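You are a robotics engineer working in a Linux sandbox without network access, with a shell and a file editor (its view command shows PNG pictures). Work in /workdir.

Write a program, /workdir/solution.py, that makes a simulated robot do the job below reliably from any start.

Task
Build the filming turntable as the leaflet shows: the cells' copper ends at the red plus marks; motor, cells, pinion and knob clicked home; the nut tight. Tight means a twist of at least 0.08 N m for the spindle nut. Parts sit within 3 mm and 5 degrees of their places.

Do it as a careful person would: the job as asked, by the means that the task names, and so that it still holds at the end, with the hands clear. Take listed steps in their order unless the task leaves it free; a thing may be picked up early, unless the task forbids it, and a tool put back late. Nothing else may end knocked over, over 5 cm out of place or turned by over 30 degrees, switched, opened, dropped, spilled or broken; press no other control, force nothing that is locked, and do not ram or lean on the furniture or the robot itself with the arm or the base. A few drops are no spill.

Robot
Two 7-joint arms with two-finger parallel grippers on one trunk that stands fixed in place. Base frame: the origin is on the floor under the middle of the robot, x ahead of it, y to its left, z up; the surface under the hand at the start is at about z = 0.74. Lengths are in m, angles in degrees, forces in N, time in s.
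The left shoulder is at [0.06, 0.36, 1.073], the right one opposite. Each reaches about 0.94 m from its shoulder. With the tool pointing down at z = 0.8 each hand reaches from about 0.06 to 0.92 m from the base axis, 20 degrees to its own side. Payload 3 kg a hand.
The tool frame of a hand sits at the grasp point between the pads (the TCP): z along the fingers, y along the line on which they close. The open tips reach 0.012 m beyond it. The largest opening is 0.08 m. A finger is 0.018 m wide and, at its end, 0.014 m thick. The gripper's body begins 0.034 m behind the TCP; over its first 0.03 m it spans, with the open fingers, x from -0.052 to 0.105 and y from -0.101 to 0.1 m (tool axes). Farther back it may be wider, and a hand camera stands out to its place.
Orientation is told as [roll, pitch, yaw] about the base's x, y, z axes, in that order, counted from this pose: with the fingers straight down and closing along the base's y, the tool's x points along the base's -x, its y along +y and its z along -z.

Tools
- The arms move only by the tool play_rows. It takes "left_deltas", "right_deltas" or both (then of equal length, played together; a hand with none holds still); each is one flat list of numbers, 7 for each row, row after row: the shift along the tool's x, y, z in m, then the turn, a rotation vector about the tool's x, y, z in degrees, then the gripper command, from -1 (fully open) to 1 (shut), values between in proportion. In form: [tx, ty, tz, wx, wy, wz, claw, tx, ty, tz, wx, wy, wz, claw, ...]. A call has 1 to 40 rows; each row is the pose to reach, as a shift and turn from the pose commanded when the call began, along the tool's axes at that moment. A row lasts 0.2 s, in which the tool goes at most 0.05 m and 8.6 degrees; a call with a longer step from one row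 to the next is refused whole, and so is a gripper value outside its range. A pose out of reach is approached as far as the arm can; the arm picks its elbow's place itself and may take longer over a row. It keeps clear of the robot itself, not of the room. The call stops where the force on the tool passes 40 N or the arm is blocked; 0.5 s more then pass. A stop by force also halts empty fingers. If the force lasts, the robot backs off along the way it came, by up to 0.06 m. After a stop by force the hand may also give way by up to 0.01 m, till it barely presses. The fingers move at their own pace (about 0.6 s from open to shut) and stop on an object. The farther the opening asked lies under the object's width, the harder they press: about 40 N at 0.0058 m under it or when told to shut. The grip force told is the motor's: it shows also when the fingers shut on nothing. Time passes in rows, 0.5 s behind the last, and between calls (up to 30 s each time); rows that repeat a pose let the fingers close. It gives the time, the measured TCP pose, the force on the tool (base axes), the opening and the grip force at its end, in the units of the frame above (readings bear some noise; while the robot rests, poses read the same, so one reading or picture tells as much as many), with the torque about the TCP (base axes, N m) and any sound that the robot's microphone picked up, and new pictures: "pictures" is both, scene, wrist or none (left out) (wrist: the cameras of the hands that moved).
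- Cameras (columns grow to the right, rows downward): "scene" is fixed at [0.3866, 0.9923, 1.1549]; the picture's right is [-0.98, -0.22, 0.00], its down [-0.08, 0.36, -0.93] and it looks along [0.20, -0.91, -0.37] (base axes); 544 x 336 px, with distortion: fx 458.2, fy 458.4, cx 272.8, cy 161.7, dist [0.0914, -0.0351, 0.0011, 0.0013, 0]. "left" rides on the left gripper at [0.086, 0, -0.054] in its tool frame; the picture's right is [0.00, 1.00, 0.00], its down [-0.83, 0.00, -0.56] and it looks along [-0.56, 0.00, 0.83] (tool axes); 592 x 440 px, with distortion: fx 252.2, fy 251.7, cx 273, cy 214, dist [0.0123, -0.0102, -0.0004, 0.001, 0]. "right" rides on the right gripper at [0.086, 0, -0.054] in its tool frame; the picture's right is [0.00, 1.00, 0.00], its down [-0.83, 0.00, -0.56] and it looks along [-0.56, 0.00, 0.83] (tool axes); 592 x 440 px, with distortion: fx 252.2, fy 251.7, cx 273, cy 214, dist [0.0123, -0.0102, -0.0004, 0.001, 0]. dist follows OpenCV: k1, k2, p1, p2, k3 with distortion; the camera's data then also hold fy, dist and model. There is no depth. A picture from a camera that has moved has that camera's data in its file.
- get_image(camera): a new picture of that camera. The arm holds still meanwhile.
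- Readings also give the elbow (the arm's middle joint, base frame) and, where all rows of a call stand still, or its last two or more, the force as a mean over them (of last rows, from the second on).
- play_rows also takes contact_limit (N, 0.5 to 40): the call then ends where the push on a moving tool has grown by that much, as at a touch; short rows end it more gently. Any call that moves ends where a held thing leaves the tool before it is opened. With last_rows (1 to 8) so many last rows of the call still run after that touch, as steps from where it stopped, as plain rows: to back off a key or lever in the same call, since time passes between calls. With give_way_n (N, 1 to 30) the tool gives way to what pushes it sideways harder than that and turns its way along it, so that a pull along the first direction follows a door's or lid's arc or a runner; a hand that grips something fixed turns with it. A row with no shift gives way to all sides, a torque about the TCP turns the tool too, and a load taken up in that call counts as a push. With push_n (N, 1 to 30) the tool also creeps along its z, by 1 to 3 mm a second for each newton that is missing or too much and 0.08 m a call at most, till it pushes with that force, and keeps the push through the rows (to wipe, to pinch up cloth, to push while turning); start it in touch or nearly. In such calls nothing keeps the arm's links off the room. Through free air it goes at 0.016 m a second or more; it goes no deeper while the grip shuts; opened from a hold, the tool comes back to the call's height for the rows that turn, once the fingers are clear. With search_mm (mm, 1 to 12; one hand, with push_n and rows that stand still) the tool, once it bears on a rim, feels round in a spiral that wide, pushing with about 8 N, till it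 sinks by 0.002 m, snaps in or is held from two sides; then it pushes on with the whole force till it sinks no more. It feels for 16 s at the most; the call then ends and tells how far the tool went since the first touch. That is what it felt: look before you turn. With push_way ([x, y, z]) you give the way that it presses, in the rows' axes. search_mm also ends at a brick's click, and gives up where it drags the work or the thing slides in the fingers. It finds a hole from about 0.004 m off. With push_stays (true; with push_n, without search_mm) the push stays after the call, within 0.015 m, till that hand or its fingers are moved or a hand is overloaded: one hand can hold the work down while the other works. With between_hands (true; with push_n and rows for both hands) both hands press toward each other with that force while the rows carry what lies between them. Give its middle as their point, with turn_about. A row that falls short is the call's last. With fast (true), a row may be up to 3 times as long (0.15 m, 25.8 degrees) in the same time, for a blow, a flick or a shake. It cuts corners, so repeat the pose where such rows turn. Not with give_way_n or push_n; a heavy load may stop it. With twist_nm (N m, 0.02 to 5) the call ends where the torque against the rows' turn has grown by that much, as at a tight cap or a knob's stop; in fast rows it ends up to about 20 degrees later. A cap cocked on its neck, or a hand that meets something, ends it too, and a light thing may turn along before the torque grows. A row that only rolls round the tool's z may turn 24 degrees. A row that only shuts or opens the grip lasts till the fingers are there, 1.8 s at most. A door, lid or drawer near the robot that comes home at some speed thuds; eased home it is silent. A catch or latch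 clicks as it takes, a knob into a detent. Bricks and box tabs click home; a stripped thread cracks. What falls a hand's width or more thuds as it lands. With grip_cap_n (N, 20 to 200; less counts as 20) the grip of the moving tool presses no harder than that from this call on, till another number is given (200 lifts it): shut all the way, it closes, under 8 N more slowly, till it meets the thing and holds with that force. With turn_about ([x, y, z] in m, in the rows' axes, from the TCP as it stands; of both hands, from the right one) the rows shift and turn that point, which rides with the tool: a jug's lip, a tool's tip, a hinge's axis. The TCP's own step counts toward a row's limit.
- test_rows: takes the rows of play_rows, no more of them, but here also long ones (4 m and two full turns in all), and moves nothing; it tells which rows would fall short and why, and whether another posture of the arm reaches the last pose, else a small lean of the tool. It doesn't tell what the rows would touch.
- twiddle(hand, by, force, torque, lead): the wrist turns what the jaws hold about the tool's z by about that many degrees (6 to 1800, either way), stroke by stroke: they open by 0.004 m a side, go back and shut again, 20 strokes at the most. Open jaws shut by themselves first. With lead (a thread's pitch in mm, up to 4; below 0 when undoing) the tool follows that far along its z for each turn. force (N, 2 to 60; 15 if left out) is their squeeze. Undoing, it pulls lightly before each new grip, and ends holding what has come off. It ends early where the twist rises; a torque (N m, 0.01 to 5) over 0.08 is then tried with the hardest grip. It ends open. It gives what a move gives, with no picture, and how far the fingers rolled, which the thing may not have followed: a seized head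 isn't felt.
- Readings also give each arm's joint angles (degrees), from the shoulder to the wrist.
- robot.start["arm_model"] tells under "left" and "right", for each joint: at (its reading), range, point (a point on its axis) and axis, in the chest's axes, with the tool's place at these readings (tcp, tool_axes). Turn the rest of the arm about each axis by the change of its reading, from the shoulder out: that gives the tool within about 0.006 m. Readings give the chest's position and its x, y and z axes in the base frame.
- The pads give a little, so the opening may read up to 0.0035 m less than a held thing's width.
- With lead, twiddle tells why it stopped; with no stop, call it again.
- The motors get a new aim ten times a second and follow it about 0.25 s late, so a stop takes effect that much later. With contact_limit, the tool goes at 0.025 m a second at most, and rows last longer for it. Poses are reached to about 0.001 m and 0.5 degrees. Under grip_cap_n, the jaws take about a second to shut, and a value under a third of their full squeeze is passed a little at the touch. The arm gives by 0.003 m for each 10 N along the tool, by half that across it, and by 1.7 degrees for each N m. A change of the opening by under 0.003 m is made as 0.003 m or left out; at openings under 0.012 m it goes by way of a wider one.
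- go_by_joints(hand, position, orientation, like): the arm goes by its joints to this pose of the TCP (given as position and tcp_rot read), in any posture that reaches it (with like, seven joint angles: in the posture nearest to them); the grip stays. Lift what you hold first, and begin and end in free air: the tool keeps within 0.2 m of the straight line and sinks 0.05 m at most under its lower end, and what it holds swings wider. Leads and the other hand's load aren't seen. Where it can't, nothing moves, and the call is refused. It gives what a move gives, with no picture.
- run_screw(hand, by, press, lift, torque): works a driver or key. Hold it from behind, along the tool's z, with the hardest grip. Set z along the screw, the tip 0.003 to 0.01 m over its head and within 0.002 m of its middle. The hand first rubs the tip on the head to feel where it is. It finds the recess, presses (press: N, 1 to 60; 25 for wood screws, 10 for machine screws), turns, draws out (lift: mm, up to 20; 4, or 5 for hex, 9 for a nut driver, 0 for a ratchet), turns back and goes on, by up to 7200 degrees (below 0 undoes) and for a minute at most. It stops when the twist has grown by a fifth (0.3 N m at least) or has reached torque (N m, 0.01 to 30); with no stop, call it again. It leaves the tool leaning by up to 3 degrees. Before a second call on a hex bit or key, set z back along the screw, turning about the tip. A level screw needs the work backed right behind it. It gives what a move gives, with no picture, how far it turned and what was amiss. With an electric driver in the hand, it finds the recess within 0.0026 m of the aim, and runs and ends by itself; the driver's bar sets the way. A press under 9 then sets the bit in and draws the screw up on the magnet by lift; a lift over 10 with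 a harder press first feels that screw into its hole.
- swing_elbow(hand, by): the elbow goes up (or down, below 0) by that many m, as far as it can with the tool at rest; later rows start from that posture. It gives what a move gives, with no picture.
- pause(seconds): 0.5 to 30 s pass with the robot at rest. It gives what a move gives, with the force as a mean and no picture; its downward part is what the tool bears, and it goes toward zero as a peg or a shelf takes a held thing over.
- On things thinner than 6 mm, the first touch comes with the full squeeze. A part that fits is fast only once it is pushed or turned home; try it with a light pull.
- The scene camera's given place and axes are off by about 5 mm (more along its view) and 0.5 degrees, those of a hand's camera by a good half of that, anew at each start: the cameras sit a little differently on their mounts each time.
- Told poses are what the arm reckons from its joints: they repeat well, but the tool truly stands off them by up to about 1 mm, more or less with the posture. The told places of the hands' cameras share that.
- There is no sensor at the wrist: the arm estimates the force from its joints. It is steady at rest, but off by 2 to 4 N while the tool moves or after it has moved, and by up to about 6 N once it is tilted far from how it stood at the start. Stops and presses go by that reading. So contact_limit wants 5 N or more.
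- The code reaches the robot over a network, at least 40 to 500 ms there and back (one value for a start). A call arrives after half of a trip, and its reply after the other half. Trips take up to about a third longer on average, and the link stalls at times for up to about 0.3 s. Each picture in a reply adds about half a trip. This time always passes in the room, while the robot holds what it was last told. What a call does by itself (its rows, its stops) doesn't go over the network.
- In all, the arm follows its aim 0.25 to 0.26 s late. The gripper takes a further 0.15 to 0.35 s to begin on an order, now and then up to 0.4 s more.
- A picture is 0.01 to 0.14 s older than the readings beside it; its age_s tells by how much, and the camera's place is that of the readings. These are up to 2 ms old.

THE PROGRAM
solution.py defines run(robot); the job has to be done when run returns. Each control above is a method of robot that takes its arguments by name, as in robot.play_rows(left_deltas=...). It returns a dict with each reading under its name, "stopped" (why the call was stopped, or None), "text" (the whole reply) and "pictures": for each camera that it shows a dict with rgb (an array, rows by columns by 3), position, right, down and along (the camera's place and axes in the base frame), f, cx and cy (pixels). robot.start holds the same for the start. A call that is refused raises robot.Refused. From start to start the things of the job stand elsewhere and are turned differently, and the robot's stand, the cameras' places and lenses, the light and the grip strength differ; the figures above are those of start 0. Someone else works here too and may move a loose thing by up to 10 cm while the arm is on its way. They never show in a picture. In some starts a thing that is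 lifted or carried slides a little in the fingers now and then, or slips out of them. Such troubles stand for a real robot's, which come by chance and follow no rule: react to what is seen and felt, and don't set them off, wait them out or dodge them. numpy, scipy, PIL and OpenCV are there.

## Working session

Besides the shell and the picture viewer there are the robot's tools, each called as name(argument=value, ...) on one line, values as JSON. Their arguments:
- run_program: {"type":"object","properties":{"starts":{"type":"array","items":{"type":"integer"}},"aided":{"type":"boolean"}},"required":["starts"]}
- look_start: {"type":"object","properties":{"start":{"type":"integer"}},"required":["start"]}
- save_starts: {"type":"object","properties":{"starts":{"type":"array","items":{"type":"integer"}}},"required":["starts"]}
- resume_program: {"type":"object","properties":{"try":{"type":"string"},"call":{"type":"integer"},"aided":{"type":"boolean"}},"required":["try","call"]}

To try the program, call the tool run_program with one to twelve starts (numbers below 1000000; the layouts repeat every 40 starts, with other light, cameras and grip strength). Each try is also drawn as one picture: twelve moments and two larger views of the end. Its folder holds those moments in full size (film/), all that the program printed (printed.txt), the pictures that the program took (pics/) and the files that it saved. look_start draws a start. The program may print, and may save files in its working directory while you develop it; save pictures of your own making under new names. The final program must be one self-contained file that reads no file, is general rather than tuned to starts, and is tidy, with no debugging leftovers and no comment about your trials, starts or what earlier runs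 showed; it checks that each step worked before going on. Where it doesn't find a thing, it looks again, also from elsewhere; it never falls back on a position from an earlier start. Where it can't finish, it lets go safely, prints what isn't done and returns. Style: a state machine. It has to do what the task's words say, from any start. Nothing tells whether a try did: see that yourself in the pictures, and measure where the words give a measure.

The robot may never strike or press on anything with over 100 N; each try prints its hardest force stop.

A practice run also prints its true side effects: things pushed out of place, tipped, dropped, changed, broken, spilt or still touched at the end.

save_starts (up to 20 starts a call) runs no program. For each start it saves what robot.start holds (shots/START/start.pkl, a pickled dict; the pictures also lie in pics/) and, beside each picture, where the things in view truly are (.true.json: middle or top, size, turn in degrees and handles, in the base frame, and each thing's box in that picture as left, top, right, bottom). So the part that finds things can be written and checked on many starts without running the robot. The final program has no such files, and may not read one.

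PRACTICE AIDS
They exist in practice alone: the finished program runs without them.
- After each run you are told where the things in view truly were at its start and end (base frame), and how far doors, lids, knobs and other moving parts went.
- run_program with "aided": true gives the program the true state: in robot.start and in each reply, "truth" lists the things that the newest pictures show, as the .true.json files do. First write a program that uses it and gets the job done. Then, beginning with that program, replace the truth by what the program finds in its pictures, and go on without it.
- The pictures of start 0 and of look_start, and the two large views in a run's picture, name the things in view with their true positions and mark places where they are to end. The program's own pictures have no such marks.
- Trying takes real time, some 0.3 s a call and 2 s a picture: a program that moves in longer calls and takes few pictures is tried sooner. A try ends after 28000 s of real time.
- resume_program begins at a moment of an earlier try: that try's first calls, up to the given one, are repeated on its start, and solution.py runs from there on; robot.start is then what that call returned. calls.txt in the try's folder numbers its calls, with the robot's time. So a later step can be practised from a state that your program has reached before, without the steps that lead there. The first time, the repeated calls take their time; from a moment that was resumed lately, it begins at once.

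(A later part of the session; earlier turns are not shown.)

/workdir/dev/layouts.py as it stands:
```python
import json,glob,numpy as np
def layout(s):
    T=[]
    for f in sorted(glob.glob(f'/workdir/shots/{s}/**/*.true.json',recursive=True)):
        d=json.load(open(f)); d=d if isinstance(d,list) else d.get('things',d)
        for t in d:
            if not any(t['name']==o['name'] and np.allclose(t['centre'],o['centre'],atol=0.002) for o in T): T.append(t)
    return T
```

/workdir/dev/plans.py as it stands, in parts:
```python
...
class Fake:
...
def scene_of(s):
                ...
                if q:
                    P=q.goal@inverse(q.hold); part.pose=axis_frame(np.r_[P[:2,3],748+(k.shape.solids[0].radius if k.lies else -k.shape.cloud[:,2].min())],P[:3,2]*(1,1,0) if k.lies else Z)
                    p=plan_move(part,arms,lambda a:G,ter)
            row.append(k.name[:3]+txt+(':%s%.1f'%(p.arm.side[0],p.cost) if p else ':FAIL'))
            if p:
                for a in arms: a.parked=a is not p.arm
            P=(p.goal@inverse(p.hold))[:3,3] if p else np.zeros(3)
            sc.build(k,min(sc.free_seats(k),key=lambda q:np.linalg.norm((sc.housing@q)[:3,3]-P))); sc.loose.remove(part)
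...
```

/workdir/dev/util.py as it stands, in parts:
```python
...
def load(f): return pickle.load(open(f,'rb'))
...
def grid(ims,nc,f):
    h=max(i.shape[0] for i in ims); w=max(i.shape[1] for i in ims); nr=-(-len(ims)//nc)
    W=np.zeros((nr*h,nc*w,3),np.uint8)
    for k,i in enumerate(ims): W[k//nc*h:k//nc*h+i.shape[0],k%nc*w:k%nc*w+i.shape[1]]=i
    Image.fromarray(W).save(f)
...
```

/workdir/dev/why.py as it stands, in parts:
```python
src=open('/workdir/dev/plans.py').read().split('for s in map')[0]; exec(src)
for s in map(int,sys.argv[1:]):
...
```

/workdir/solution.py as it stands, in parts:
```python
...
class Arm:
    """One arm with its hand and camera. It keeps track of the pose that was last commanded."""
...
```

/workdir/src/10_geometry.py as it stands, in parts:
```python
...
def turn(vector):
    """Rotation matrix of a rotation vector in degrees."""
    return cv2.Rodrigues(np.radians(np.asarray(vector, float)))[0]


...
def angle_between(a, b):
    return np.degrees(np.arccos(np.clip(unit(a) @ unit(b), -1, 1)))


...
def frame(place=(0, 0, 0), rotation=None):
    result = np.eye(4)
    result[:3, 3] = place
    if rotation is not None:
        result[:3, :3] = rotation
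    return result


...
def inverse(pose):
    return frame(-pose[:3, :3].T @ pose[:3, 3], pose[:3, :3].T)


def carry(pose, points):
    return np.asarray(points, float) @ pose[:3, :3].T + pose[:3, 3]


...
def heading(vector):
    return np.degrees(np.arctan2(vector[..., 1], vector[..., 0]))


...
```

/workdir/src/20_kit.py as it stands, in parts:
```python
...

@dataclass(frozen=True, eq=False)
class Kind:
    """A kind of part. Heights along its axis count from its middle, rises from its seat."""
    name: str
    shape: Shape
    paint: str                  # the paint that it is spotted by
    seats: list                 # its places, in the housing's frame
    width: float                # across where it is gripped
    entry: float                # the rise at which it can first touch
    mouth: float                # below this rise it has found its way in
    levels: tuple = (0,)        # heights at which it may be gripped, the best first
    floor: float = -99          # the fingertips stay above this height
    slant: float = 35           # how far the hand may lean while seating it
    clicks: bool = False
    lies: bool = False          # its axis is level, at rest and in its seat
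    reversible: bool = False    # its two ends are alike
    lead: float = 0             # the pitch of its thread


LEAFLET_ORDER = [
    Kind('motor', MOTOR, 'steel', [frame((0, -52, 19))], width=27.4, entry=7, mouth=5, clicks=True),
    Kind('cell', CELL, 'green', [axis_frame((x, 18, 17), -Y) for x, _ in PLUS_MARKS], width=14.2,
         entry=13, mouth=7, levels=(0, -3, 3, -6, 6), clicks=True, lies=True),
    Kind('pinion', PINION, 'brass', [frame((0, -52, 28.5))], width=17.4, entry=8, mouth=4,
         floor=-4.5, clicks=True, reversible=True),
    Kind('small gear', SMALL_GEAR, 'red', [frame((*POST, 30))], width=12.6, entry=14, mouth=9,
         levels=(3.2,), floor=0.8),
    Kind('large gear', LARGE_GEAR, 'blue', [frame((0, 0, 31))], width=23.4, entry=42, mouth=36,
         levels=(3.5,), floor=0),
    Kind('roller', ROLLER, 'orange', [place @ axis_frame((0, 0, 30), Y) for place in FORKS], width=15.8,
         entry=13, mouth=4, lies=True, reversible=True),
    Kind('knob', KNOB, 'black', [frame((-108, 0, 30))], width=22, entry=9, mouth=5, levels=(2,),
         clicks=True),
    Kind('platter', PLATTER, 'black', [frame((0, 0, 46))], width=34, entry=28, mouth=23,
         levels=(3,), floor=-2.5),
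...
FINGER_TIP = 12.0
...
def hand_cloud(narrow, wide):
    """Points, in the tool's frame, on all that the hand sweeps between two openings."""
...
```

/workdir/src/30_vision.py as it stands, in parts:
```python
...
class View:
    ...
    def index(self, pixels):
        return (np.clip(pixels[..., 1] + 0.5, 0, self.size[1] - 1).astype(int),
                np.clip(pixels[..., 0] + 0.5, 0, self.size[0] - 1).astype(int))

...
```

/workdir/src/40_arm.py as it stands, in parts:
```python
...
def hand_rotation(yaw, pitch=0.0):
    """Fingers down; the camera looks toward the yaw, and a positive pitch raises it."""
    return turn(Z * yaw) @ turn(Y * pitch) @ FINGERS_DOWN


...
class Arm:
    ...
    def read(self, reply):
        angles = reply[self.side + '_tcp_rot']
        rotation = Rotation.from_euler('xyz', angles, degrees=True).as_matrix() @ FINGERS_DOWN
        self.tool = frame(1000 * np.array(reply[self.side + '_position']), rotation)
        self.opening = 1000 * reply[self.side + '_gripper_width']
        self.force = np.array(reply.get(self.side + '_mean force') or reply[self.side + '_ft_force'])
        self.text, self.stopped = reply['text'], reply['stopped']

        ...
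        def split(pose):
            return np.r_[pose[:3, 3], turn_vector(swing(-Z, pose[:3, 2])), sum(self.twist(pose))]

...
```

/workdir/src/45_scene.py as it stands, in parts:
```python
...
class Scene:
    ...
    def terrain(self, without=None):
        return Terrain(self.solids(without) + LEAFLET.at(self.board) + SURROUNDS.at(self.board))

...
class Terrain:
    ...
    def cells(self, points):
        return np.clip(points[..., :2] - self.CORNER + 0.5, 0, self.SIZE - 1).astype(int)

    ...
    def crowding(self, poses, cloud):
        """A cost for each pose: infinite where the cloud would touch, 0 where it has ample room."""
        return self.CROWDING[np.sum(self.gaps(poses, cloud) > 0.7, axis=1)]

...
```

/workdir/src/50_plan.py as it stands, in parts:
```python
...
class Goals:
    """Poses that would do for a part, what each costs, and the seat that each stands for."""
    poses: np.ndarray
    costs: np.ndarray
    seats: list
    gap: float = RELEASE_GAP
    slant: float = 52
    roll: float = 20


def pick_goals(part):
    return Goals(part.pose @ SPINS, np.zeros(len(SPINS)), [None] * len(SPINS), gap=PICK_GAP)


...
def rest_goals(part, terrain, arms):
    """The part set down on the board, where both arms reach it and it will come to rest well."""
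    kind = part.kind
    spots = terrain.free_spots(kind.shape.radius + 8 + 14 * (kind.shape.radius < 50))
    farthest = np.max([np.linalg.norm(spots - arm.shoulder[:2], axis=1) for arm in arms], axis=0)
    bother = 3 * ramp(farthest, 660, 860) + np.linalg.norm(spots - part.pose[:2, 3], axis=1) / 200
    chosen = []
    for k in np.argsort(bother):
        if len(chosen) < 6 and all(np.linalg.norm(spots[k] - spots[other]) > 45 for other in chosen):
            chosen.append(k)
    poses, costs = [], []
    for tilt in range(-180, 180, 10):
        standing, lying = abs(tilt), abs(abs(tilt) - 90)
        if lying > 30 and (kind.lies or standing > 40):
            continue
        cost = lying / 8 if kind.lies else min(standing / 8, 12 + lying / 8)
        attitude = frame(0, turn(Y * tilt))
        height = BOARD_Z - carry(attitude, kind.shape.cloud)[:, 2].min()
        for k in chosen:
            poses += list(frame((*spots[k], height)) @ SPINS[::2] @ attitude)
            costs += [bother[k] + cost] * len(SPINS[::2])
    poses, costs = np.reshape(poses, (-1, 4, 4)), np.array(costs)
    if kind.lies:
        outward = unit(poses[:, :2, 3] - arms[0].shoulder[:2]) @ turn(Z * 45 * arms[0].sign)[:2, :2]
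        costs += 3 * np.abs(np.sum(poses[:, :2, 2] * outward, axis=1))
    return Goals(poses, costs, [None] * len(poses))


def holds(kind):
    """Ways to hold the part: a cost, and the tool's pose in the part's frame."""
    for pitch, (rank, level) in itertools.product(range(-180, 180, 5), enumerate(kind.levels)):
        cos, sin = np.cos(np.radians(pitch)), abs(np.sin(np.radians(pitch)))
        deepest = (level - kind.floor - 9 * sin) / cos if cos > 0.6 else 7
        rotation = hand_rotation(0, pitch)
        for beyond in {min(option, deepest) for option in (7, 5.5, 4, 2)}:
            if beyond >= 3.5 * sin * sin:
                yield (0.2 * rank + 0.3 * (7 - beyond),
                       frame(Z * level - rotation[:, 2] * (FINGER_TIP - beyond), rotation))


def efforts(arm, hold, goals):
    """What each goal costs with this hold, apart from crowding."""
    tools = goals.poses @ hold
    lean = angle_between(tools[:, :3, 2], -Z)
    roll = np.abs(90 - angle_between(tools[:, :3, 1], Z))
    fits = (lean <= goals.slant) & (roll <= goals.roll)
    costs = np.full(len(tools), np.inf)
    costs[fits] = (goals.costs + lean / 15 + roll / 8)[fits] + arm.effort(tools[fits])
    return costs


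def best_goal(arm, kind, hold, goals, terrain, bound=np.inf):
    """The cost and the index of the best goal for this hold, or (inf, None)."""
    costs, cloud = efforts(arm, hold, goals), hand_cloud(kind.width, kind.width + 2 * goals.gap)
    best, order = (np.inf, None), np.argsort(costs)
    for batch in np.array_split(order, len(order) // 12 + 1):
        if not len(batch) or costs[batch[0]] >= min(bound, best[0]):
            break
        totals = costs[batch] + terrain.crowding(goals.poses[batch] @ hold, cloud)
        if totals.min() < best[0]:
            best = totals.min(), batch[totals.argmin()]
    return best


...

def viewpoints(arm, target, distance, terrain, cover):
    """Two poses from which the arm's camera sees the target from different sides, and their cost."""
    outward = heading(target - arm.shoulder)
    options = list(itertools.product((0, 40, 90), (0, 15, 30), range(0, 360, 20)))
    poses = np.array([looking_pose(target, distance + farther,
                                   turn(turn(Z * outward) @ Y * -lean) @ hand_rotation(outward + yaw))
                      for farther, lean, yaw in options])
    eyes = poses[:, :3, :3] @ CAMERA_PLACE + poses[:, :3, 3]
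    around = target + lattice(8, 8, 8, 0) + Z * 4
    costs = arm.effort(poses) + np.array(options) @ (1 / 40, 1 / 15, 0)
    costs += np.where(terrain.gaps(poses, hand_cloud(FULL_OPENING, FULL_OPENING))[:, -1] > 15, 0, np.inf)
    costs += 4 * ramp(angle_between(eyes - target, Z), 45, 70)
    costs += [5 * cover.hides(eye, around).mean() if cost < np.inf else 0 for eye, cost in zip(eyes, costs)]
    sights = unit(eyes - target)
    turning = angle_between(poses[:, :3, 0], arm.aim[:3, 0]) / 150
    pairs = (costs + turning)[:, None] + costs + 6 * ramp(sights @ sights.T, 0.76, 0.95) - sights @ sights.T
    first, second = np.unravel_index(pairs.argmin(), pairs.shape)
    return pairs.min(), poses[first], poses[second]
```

```bash
cd /workdir && python3 - <<'EOF'
import re
s=open('src/50_plan.py').read()
a=s.index('def holds(kind):'); b=s.index('def efforts(')
s=s[:a]+'''@dataclass
class Hold:
    """A way to hold a part: the tool's pose in the part's frame, and the width between the pads."""
    pose: np.ndarray
    width: float
    cost: float = 0.0


def holds(kind, makeshift):
    """The holds square across a part; makeshift ones, that only serve to shift it, on request."""
    grips = [(level, 0, 0.2 * rank) for rank, level in enumerate(kind.levels)]
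    if makeshift and kind.lies:
        grips += [(sign * level, sign * skew, 2.0) for level, skew in kind.makeshift for sign in (-1, 1)]
    for pitch, (level, skew, cost) in itertools.product(range(-180, 180, 5), grips):
        cos, sin = np.cos(np.radians(pitch)), abs(np.sin(np.radians(pitch)))
        deepest = (level - kind.floor - 9 * sin) / cos if cos > 0.6 else 7
        rotation = turn(X * skew) @ hand_rotation(0, pitch)
        width = round(np.ptp(kind.shape.cloud @ rotation[:, 1])) if skew else kind.width
        for beyond in {min(option, deepest) for option in (7, 5.5, 4, 2)}:
            if beyond >= 3.5 * sin * sin and (sin > 0.7 or not skew):
                pose = frame(Z * level - rotation[:, 2] * (FINGER_TIP - beyond), rotation)
                yield Hold(pose, width, cost + 0.3 * (7 - beyond))


'''+s[b:]
s=s.replace('''    tools = goals.poses @ hold
''','''    tools = goals.poses @ hold.pose
''').replace('def best_goal(arm, kind, hold,','def best_goal(arm, hold,').replace('hand_cloud(kind.width, kind.width + 2 * goals.gap)','hand_cloud(hold.width, hold.width + 2 * goals.gap)').replace('goals.poses[batch] @ hold,','goals.poses[batch] @ hold.pose,')
a=s.index('@dataclass\nclass Plan'); b=s.index('def viewpoints')
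s=s[:a]+'''@dataclass
class Plan:
    cost: float
    arm: Arm
    hold: Hold
    grasp: np.ndarray           # the tool's pose at the pick
    goal: np.ndarray            # the tool's pose at the end
    seat: np.ndarray            # None where the part is only set down


def plan_move(part, arms, goals_for, terrain):
    """The easiest way for one of the arms to take the part to one of its goals, or None."""
    picks, options, best = pick_goals(part), [], None
    for arm in arms:
        goals = goals_for(arm)
        for hold in holds(part.kind, makeshift=goals.any_hold):
            cost = hold.cost + 0.5 * arm.parked
            least = efforts(arm, hold, picks).min()
            if least < np.inf:
                least += efforts(arm, hold, goals).min(initial=np.inf)
                options.append((cost + least, cost, arm, hold, goals))
    for least, cost, arm, hold, goals in sorted(options, key=lambda option: option[0]):
        bound = best.cost if best else 30
        if least >= bound:
            break
        pick_cost, pick = best_goal(arm, hold, picks, terrain, bound - cost)
        goal_cost, goal = best_goal(arm, hold, goals, terrain, bound - cost - pick_cost)
        if cost + pick_cost + goal_cost < bound:
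            best = Plan(cost + pick_cost + goal_cost, arm, hold, picks.poses[pick] @ hold.pose,
                        goals.poses[goal] @ hold.pose, goals.seats[goal])
    return best


'''+s[b:]
s=s.replace('''    roll: float = 20
''','''    roll: float = 20
    any_hold: bool = False
''').replace("return Goals(poses, costs, [None] * len(poses))","return Goals(poses, costs, [None] * len(poses), any_hold=True)")
open('src/50_plan.py','w').write(s)
s=open('src/20_kit.py').read()
s=s.replace('''    floor: float = -99 ''','''    makeshift: tuple = ()       # further heights, and skews of the hand, for shifting it out of a tight spot
    floor: float = -99 ''')
s=s.replace("levels=(0, -3, 3, -6, 6), clicks=True, lies=True),","levels=(0, -3, 3, -6, 6), makeshift=((11, 0), (16, 0), (0, 90)),\n         clicks=True, lies=True),")
s=s.replace("entry=13, mouth=4, lies=True, reversible=True),","entry=13, mouth=4, makeshift=((0, 15), (0, 30), (0, 45), (0, 60), (0, 75), (0, 90)),\n         lies=True, reversible=True),")
open('src/20_kit.py','w').write(s)
s=open('dev/plans.py').read()
s=s.replace('inverse(q.hold)','inverse(q.hold.pose)').replace('inverse(p.hold)','inverse(p.hold.pose)')
s=s.replace("':%s%.1f'%(p.arm.side[0],p.cost)","':%s%.1f/%.0f/%.0f'%(p.arm.side[0],p.cost,angle_between(p.grasp[:3,2],-Z),angle_between(p.goal[:3,2],-Z))")
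open('dev/plans.py','w').write(s)
EOF
(OMP_NUM_THREADS=1 python3 dev/plans.py $(seq 0 19) > tmp/p1.txt &  OMP_NUM_THREADS=1 python3 dev/plans.py $(seq 20 39) > tmp/p2.txt; wait); cat tmp/p1.txt tmp/p2.txt
```

```text
0 [675.  95.] mot:r2.5/0/0 cel:l6.1/15/15 cel:l5.0/15/15 pin:r3.7/0/0 sma:l3.7/0/0 lar:r5.1/5/5 rol(->l9):r2.5/0/0 rol(->l5):l2.5/0/0 rol:l6.1/10/10 kno:r0.9/0/0 pla:l1.7/0/0 nut(11>r6):l1.4/0/0 pli:r4.9/15/15 5s
1 [675.  95.] mot:r2.5/0/0 cel(->l6):l4.8/15/15 cel:l5.0/15/15 pin:r3.7/0/0 sma:l4.1/0/0 lar:r4.7/0/0 rol:l2.8/0/0 rol(->l7):l2.3/0/0 rol(11>l8):l4.3/0/0 kno:r0.9/0/0 pla:l3.7/4/0 nut:r4.0/0/0 pli:r3.4/10/10 8s
2 [675.  -5.] mot:r1.7/0/0 cel:l5.6/10/10 cel:l5.6/15/15 pin:r2.8/0/0 sma:r3.6/0/0 lar:r3.5/0/0 rol(->l7):r2.3/0/0 rol(9>r9):l3.6/0/0 rol(->l9):l8.5/20/20 kno:r0.8/0/0 pla:l2.5/7/0 nut:r2.2/0/0 pli:r1.6/0/0 7s
3 [675.  45.] mot:r2.7/0/0 cel:l4.8/15/15 cel:l7.1/18/15 pin:r3.0/0/0 sma:r3.8/0/0 lar:r3.4/0/0 rol(11>l10):r3.0/0/0 rol:l4.3/0/0 rol(->l5):l5.4/0/0 kno:r0.8/0/0 pla:l3.0/4/0 nut:r2.8/0/0 pli:r4.7/15/15 6s
4 [675.  45.] mot:r1.9/0/0 cel:l5.8/10/10 cel:l5.2/15/15 pin:r3.0/0/0 sma:r4.1/0/0 lar:r3.3/3/5 rol:l4.0/0/0 rol(10>l9):r2.5/0/0 rol(->l4):l6.0/0/0 kno:r0.8/0/0 pla:l1.7/0/0 nut:r2.8/0/0 pli:r3.9/15/15 6s
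5 [625.  95.] mot:r1.9/0/0 cel(->NONE):FAIL cel:l5.3/15/15 pin:r2.8/0/0 sma:l4.7/18/0 lar:r3.3/0/0 rol:l2.9/0/0 rol:l8.6/25/25 rol(->l5):FAIL kno:r0.9/0/0 pla:l2.0/7/0 nut:l2.5/0/0 pli:r2.9/5/5 9s
6 [625. -55.] mot:r2.2/0/0 cel(->l3):l5.0/15/15 cel:l4.6/15/15 pin:r2.7/0/0 sma:r2.9/0/0 lar:r1.9/0/0 rol:l6.2/5/5 rol(->r9):r3.5/0/0 rol:r4.4/0/0 kno:r0.3/0/0 pla:l2.3/8/0 nut:r1.8/0/0 pli:r0.9/0/0 6s
7 [625.  -5.] mot:r3.2/25/0 cel:l5.0/15/15 cel(->l5):l4.4/15/15 pin:r2.7/0/0 sma:r3.6/0/0 lar:r2.0/0/0 rol(10>l7):r4.0/0/0 rol(->r5):r7.0/15/15 rol:l4.2/0/0 kno:r4.1/0/25 pla:l2.0/7/0 nut:r1.9/0/0 pli:r0.7/0/0 10s
8 [625.  -5.] mot:r1.5/0/0 cel:r6.9/15/15 cel:l5.4/15/15 pin:r2.7/0/0 sma:r3.3/0/0 lar:r2.0/0/0 rol:l4.5/0/0 rol(->l5):r3.5/0/0 rol(11>r9):r2.6/0/0 kno:r1.6/0/0 pla:l2.1/8/0 nut:r1.9/0/0 pli:r1.5/0/0 7s
9 [675. -55.] mot:r1.5/0/0 cel:r8.6/15/15 cel(10>l4):l6.4/15/15 pin:r2.7/0/0 sma:r5.3/24/0 lar:r2.0/0/0 rol(->l12):r2.3/0/0 rol(->r13):r2.8/0/0 rol(->l4):l3.8/0/0 kno:r0.8/0/0 pla:l3.3/3/5 nut:r2.0/0/0 pli:r2.3/5/5 10s
10 [675.  45.] mot:r1.8/0/0 cel(->l7):l4.9/15/15 cel:l5.2/15/15 pin:r3.0/0/0 sma:r3.8/0/0 lar:r3.8/0/0 rol:r4.2/0/0 rol:l7.0/10/10 rol(->l7):l5.5/0/0 kno:r0.8/0/0 pla:l1.8/0/0 nut:r6.4/0/0 pli:r6.6/25/25 6s
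11 [675. -55.] mot:r1.5/0/0 cel:r8.5/15/15 cel(->l7):l6.2/15/15 pin:r2.7/0/0 sma:r3.1/0/0 lar:r2.4/0/0 rol:l4.1/0/0 rol(->l8):r3.5/0/0 rol(->l4):r3.8/0/0 kno:r0.3/0/0 pla:l2.7/0/0 nut:r2.1/0/0 pli:r1.7/0/0 7s
12 [625.  45.] mot:r1.5/0/0 cel(->l6):l5.0/15/15 cel:l4.8/15/15 pin:r2.7/0/0 sma:r3.2/0/0 lar:r2.1/0/0 rol:l5.8/0/0 rol:r5.6/0/0 rol(->l4):r7.6/15/15 kno(->l9):r0.3/0/0 pla:l2.0/7/0 nut:r2.0/0/0 pli:r1.0/0/0 7s
13 [625.  95.] mot:l2.6/0/0 cel:l5.4/15/15 cel:l4.8/15/15 pin:r2.8/0/0 sma:l5.0/23/0 lar:r3.1/0/0 rol:l3.5/0/0 rol:l2.8/0/0 rol(->l5):FAIL kno:r0.9/0/0 pla:l2.1/8/0 nut:r2.6/0/0 pli:r2.6/5/5 5s
14 [625.  -5.] mot:r4.4/5/15 cel:l4.8/15/15 cel:l4.9/15/15 pin:r2.7/0/0 sma:l5.3/23/0 lar:r2.5/0/0 rol(->r6):r6.9/15/15 rol:l4.5/0/0 rol(->l8):r3.8/0/0 kno:r0.4/0/0 pla:l2.2/8/0 nut:r1.9/0/0 pli:r1.7/0/0 6s
15 [625.  -5.] mot:r1.5/0/0 cel(->l3):l4.8/15/15 cel:l4.9/15/15 pin:r2.7/0/0 sma:r3.0/0/0 lar:r2.5/0/0 rol:l3.3/0/0 rol(->l4):r3.5/0/0 rol:l6.0/0/0 kno:r0.8/0/0 pla:l1.6/0/0 nut:r1.9/0/0 pli:r1.7/0/0 7s
16 [625.  45.] mot:r1.7/0/0 cel:r5.2/15/15 cel:l5.3/15/15 pin:r2.7/0/0 sma:r3.1/0/0 lar:r2.1/0/0 rol:l6.0/10/10 rol:r3.6/0/0 rol(->l6):r9.1/20/20 kno:r0.4/0/0 pla:l2.1/8/0 nut:r2.1/0/0 pli:r4.1/15/15 5s
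17 [675.  -5.] mot:r1.6/0/0 cel:l5.6/10/10 cel:l8.7/15/15 pin:r2.8/0/0 sma:r3.3/0/0 lar:r3.4/0/0 rol:l5.9/0/0 rol(->l8):l7.5/15/15 rol:l6.1/5/5 kno:r0.8/0/0 pla:l2.9/8/0 nut:r5.4/0/0 pli:r1.2/0/0 5s
18 [625.  95.] mot:r1.6/0/0 cel(->l6):l4.9/15/15 cel:l4.8/15/15 pin:r2.8/0/0 sma:r3.4/0/0 lar:r2.6/0/0 rol(->l5):FAIL rol:l3.3/0/0 rol:l5.7/0/0 kno:l0.9/0/0 pla:l1.5/7/0 nut:r2.5/0/0 pli:r2.3/5/5 7s
19 [625.  45.] mot:r1.5/0/0 cel:r5.3/15/15 cel:l5.3/15/15 pin:r2.7/0/0 sma:r3.6/0/0 lar:r2.2/0/0 rol:r5.3/10/10 rol:l5.4/0/0 rol:l7.6/0/0 kno:r1.9/0/0 pla:l2.1/8/0 nut:r2.0/0/0 pli:r1.2/0/0 3s
20 [675.  -5.] mot:r1.6/0/0 cel:r7.7/15/15 cel:l6.1/15/15 pin:r2.8/0/0 sma:r3.3/0/0 lar:r3.3/0/0 rol:l2.9/0/0 rol(->l11):l3.5/0/0 rol:r6.9/0/0 kno:r0.3/0/0 pla:l2.4/7/0 nut:r2.2/0/0 pli:r5.5/20/20 5s
21 [625.  -5.] mot:r1.5/0/0 cel(->l6):l5.0/15/15 cel:l4.9/15/15 pin:r2.7/0/0 sma:r3.0/0/0 lar:r2.0/0/0 rol(->r5):r6.9/15/15 rol(->r9):r7.0/15/15 rol:l5.7/0/0 kno:r0.8/0/0 pla:l2.1/8/0 nut:r1.9/0/0 pli:r2.5/5/5 9s
22 [675.  -5.] mot:r1.6/0/0 cel:l6.5/15/15 cel(->l6):l8.4/15/15 pin:r2.8/0/0 sma:r3.3/0/0 lar:r3.7/0/0 rol(->r9):r3.0/0/0 rol:l7.1/10/10 rol(->l4):l8.5/20/20 kno:r0.8/0/0 pla:l2.4/6/0 nut:r2.2/0/0 pli:r3.7/10/10 9s
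23 [675.  -5.] mot:r1.9/0/0 cel:l5.1/15/15 cel:l5.6/15/15 pin:r2.8/0/0 sma:r3.3/0/0 lar:r2.9/0/0 rol(->l4):l7.2/20/20 rol(->r8):r3.5/0/0 rol(->l10):r8.2/15/15 kno:r0.3/0/0 pla:l2.5/7/0 nut(->r7):l2.0/0/0 pli:r1.8/0/0 7s
24 [675.  -5.] mot:r1.6/0/0 cel:l4.8/15/15 cel:l5.6/15/15 pin:r2.8/0/0 sma:r3.3/0/0 lar:r2.4/0/0 rol(->l4):l7.2/20/20 rol(->l10):l7.5/15/15 rol(->l9):l8.5/20/20 kno:r0.8/0/0 pla:l2.9/8/0 nut:r2.2/0/0 pli:r2.0/5/5 8s
25 [625.  45.] mot:r1.5/0/0 cel(->NONE):FAIL cel:l6.8/15/15 pin:r2.7/0/0 sma:r4.1/0/0 lar:r2.1/0/0 rol:l6.4/10/10 rol:l5.3/10/10 rol:l8.8/10/10 kno:r0.9/0/0 pla:l2.1/8/0 nut:r2.0/0/0 pli:r0.8/0/0 7s
26 [625.  95.] mot:r1.6/0/0 cel:r9.0/10/10 cel(->l5):l4.8/15/15 pin:r2.8/0/0 sma:r3.4/0/0 lar:r2.7/0/0 rol:l6.5/5/5 rol(->l4):l2.7/0/0 rol:l7.0/10/10 kno:r0.9/0/0 pla:l2.0/4/0 nut:r2.5/0/0 pli:r2.9/10/10 6s
27 [625.  95.] mot:r1.7/0/0 cel(->l3):l5.2/15/15 cel(->l3):l4.7/15/15 pin:r2.8/0/0 sma:r3.4/0/0 lar:r2.7/0/0 rol:r6.0/10/10 rol:l4.2/0/0 rol(->l5):l3.4/0/0 kno:r0.9/0/0 pla:l2.0/4/0 nut:r5.3/0/0 pli:r1.6/0/0 7s
28 [675.  45.] mot:r3.2/21/0 cel(9>l5):l6.4/15/15 cel(->l6):l6.2/15/15 pin:r3.0/0/0 sma:r4.1/0/0 lar:r3.6/0/0 rol:l3.1/0/0 rol(->l7):l3.4/0/0 rol:l5.3/0/0 kno:r0.8/0/0 pla:l2.3/7/0 nut:r2.9/0/0 pli:l6.1/20/20 10s
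29 [675.  95.] mot:r2.5/0/0 cel:l6.3/10/10 cel:l7.8/15/15 pin:r3.7/0/0 sma:l4.8/0/0 lar:r6.7/15/15 rol:l5.4/0/0 rol(->l9):l2.3/0/0 rol(->l9):l4.3/0/0 kno:r0.9/0/0 pla:l1.6/0/0 nut:r3.9/0/0 pli:r3.7/15/15 5s
30 [625.  45.] mot:r1.5/0/0 cel:r8.5/14/10 cel:l5.3/15/15 pin:r2.7/0/0 sma:r3.4/0/0 lar:r2.1/0/0 rol:l4.1/0/0 rol(->l6):r2.5/0/0 rol(->l7):r9.1/20/20 kno:l1.5/0/0 pla:l1.5/7/0 nut:r2.0/0/0 pli:r2.2/5/5 7s
31 [675.  95.] mot:r2.5/0/0 cel:l4.8/15/15 cel:l5.0/15/15 pin:r3.7/0/0 sma:l3.7/0/0 lar:r4.7/0/0 rol:l6.6/5/5 rol:l6.6/10/10 rol:l5.4/0/0 kno(->l10):l0.3/0/0 pla:l1.7/7/0 nut:r6.2/0/0 pli:r3.6/15/15 3s
32 [625.  45.] mot:r1.6/0/0 cel:l5.5/15/15 cel:l4.8/15/15 pin:r2.7/0/0 sma:r3.1/0/0 lar:r2.1/0/0 rol:l5.3/0/0 rol:l4.1/0/0 rol:r3.4/0/0 kno:r0.3/0/0 pla:l1.9/4/0 nut:r2.7/0/0 pli:r1.9/0/0 3s
33 [675.  95.] mot:r2.5/0/0 cel:l4.8/15/15 cel:l5.0/15/15 pin:r3.7/0/0 sma:l3.8/0/0 lar:r4.7/0/0 rol:l4.7/0/0 rol:l6.3/0/0 rol:l8.7/10/10 kno:r0.9/0/0 pla:l2.1/8/0 nut:r3.9/0/0 pli:r4.6/20/20 3s
34 [675.  95.] mot:r2.5/0/0 cel:l5.1/15/15 cel:l5.0/15/15 pin:r3.7/0/0 sma:l3.7/0/0 lar:r4.7/0/0 rol:l6.6/10/10 rol(10>l4):l2.3/0/0 rol(->l9):l4.6/0/0 kno(->l9):l0.3/0/0 pla:l1.6/7/0 nut:r7.2/0/0 pli:r4.5/20/20 5s
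35 [625.  95.] mot:r1.7/0/0 cel:l5.3/15/15 cel:l4.8/15/15 pin:r2.8/0/0 sma:l5.0/22/0 lar:r3.6/0/0 rol(->l7):FAIL rol:l6.3/10/10 rol:l5.1/0/0 kno:l0.8/0/0 pla:l1.5/4/0 nut:r2.5/0/0 pli:r2.4/5/5 4s
36 [625.  45.] mot:r1.5/0/0 cel:r6.3/10/10 cel:l5.1/15/15 pin:r2.7/0/0 sma:r3.4/0/0 lar:r2.1/0/0 rol:l2.8/0/0 rol(->r7):FAIL rol(->l5):r8.1/15/15 kno:r0.3/0/0 pla:l2.0/7/0 nut:r2.0/0/0 pli:r1.1/0/0 6s
37 [725.  45.] mot:r3.3/0/0 cel:l4.9/15/15 cel:l6.0/15/15 pin:r4.5/5/5 sma:r5.6/5/5 lar:r4.9/5/5 rol(->l12):l7.6/15/15 rol:l7.6/0/0 rol(->NONE):FAIL kno:r0.9/0/0 pla:l4.4/2/5 nut:r5.0/0/0 pli:l8.3/25/25 5s
38 [625.  45.] mot:r2.1/0/0 cel:l4.8/15/15 cel:l4.8/15/15 pin:r2.7/0/0 sma:r3.1/0/0 lar:r3.1/14/0 rol:l3.9/0/0 rol:l5.3/10/10 rol(->l8):r3.2/0/0 kno:r0.4/0/0 pla:l1.6/0/0 nut:r2.0/0/0 pli:r0.8/0/0 5s
39 [725. -55.] mot:r1.9/0/0 cel:l5.8/15/15 cel(10>l4):l9.5/15/15 pin:r3.1/0/0 sma:r3.9/0/0 lar:r2.8/0/0 rol:r5.2/0/0 rol(->NONE):FAIL rol(->NONE):FAIL kno:r0.3/0/0 pla:l5.1/10/10 nut(->r9):r2.7/0/0 pli:r3.8/15/15 10s
```

```bash
cd /workdir && cat > dev/why.py <<'EOF'
src=open('/workdir/dev/plans.py').read().split('for s in map')[0]; exec(src)
ims=[]
for s in map(int,sys.argv[1:]):
    st=pickle.load(open(f'/workdir/shots/{s}/start.pkl','rb')); arms=[Arm(Fake(st),x) for x in ('left','right')]
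    sc=scene_of(s); h=sc.terrain().heights; im=cv2.applyColorMap(np.uint8(np.clip((h-740)*4,0,255)),cv2.COLORMAP_TURBO)[...,::-1].copy()
    for part in sc.loose:
        k=part.kind
        if not k.lies: continue
        ter=sc.terrain(part); picks=pick_goals(part); out=[]; bad=True
        for arm in arms:
            best=(-99,); n=0; bc=np.inf
            for hold in holds(k,True):
                cloud=hand_cloud(hold.width,hold.width+2*picks.gap)
                c=efforts(arm,hold,picks); ok=np.flatnonzero(c<np.inf); n+=len(ok)
                for i in ok:
                    P=picks.poses[i]@hold.pose; pts=carry(P,cloud); ce=ter.cells(pts); g=pts[:,2]-ter.widened[ce[:,0],ce[:,1],0]
                    if g.min()>0.7: bc=min(bc,hold.cost+c[i]+ter.crowding(P[None],cloud)[0]); bad=False
                    if g.min()>best[0]: best=(round(float(g.min()),1),cloud[g.argmin()].round(),(pts[g.argmin()]-sc.board[:3,3]).round(),round(angle_between(P[:3,2],-Z)))
                if not bad: break
            out.append((arm.side[0],n,round(bc,1),best))
        if bad:
            print(s,k.name,part.pose[:3,3],(part.pose[:3,3]-sc.board[:3,3]),'yaw %.0f'%heading(part.pose[:3,2]),*out,sep=' ')
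            c=ter.cells(part.pose[:3,3]); cv2.circle(im,(int(c[1]),int(c[0])),30,(255,255,255),1)
    c=ter.cells(sc.board[:3,3]); ims.append(im[c[0]-230:c[0]+200,c[1]-200:c[1]+420][::-1,::-1])
grid(ims,2,'tmp/a.png')
EOF
python3 dev/why.py 5 25 37 39
```

```text
5 cell [564. 281. 755.] [-91. 186.   7.] yaw -99 ('l', 8210, inf, (-1.0, array([-9., 13., 12.]), array([-101.,  208.,   -1.]), 50)) ('r', 1970, inf, (-5.9, array([ 7., 26., 12.]), array([-113.,  194.,   -6.]), 21))
25 cell [477. 255. 747.] [-178.  210.   -1.] yaw -83 ('l', 5523, inf, (0.2, array([ -7., -40.,  12.]), array([-166.,  171.,    0.]), 25)) ('r', 3458, inf, (0.2, array([ -7., -40.,  12.]), array([-166.,  171.,    0.]), 25))
37 roller [874. -55. 756.] [ 119. -100.    8.] yaw -27 ('l', 0, inf, (-99,)) ('r', 441, inf, (0.4, array([-9., 15., 12.]), array([ 115., -115.,    0.]), 45))
39 roller [842.  16. 756.] [87. 71.  8.] yaw -65 ('l', 1023, inf, (-0.4, array([-49.,  18., -43.]), array([19., 77., 33.]), 25)) ('r', 1283, inf, (0.2, array([-9., 17., 12.]), array([89., 53.,  0.]), 30))
```

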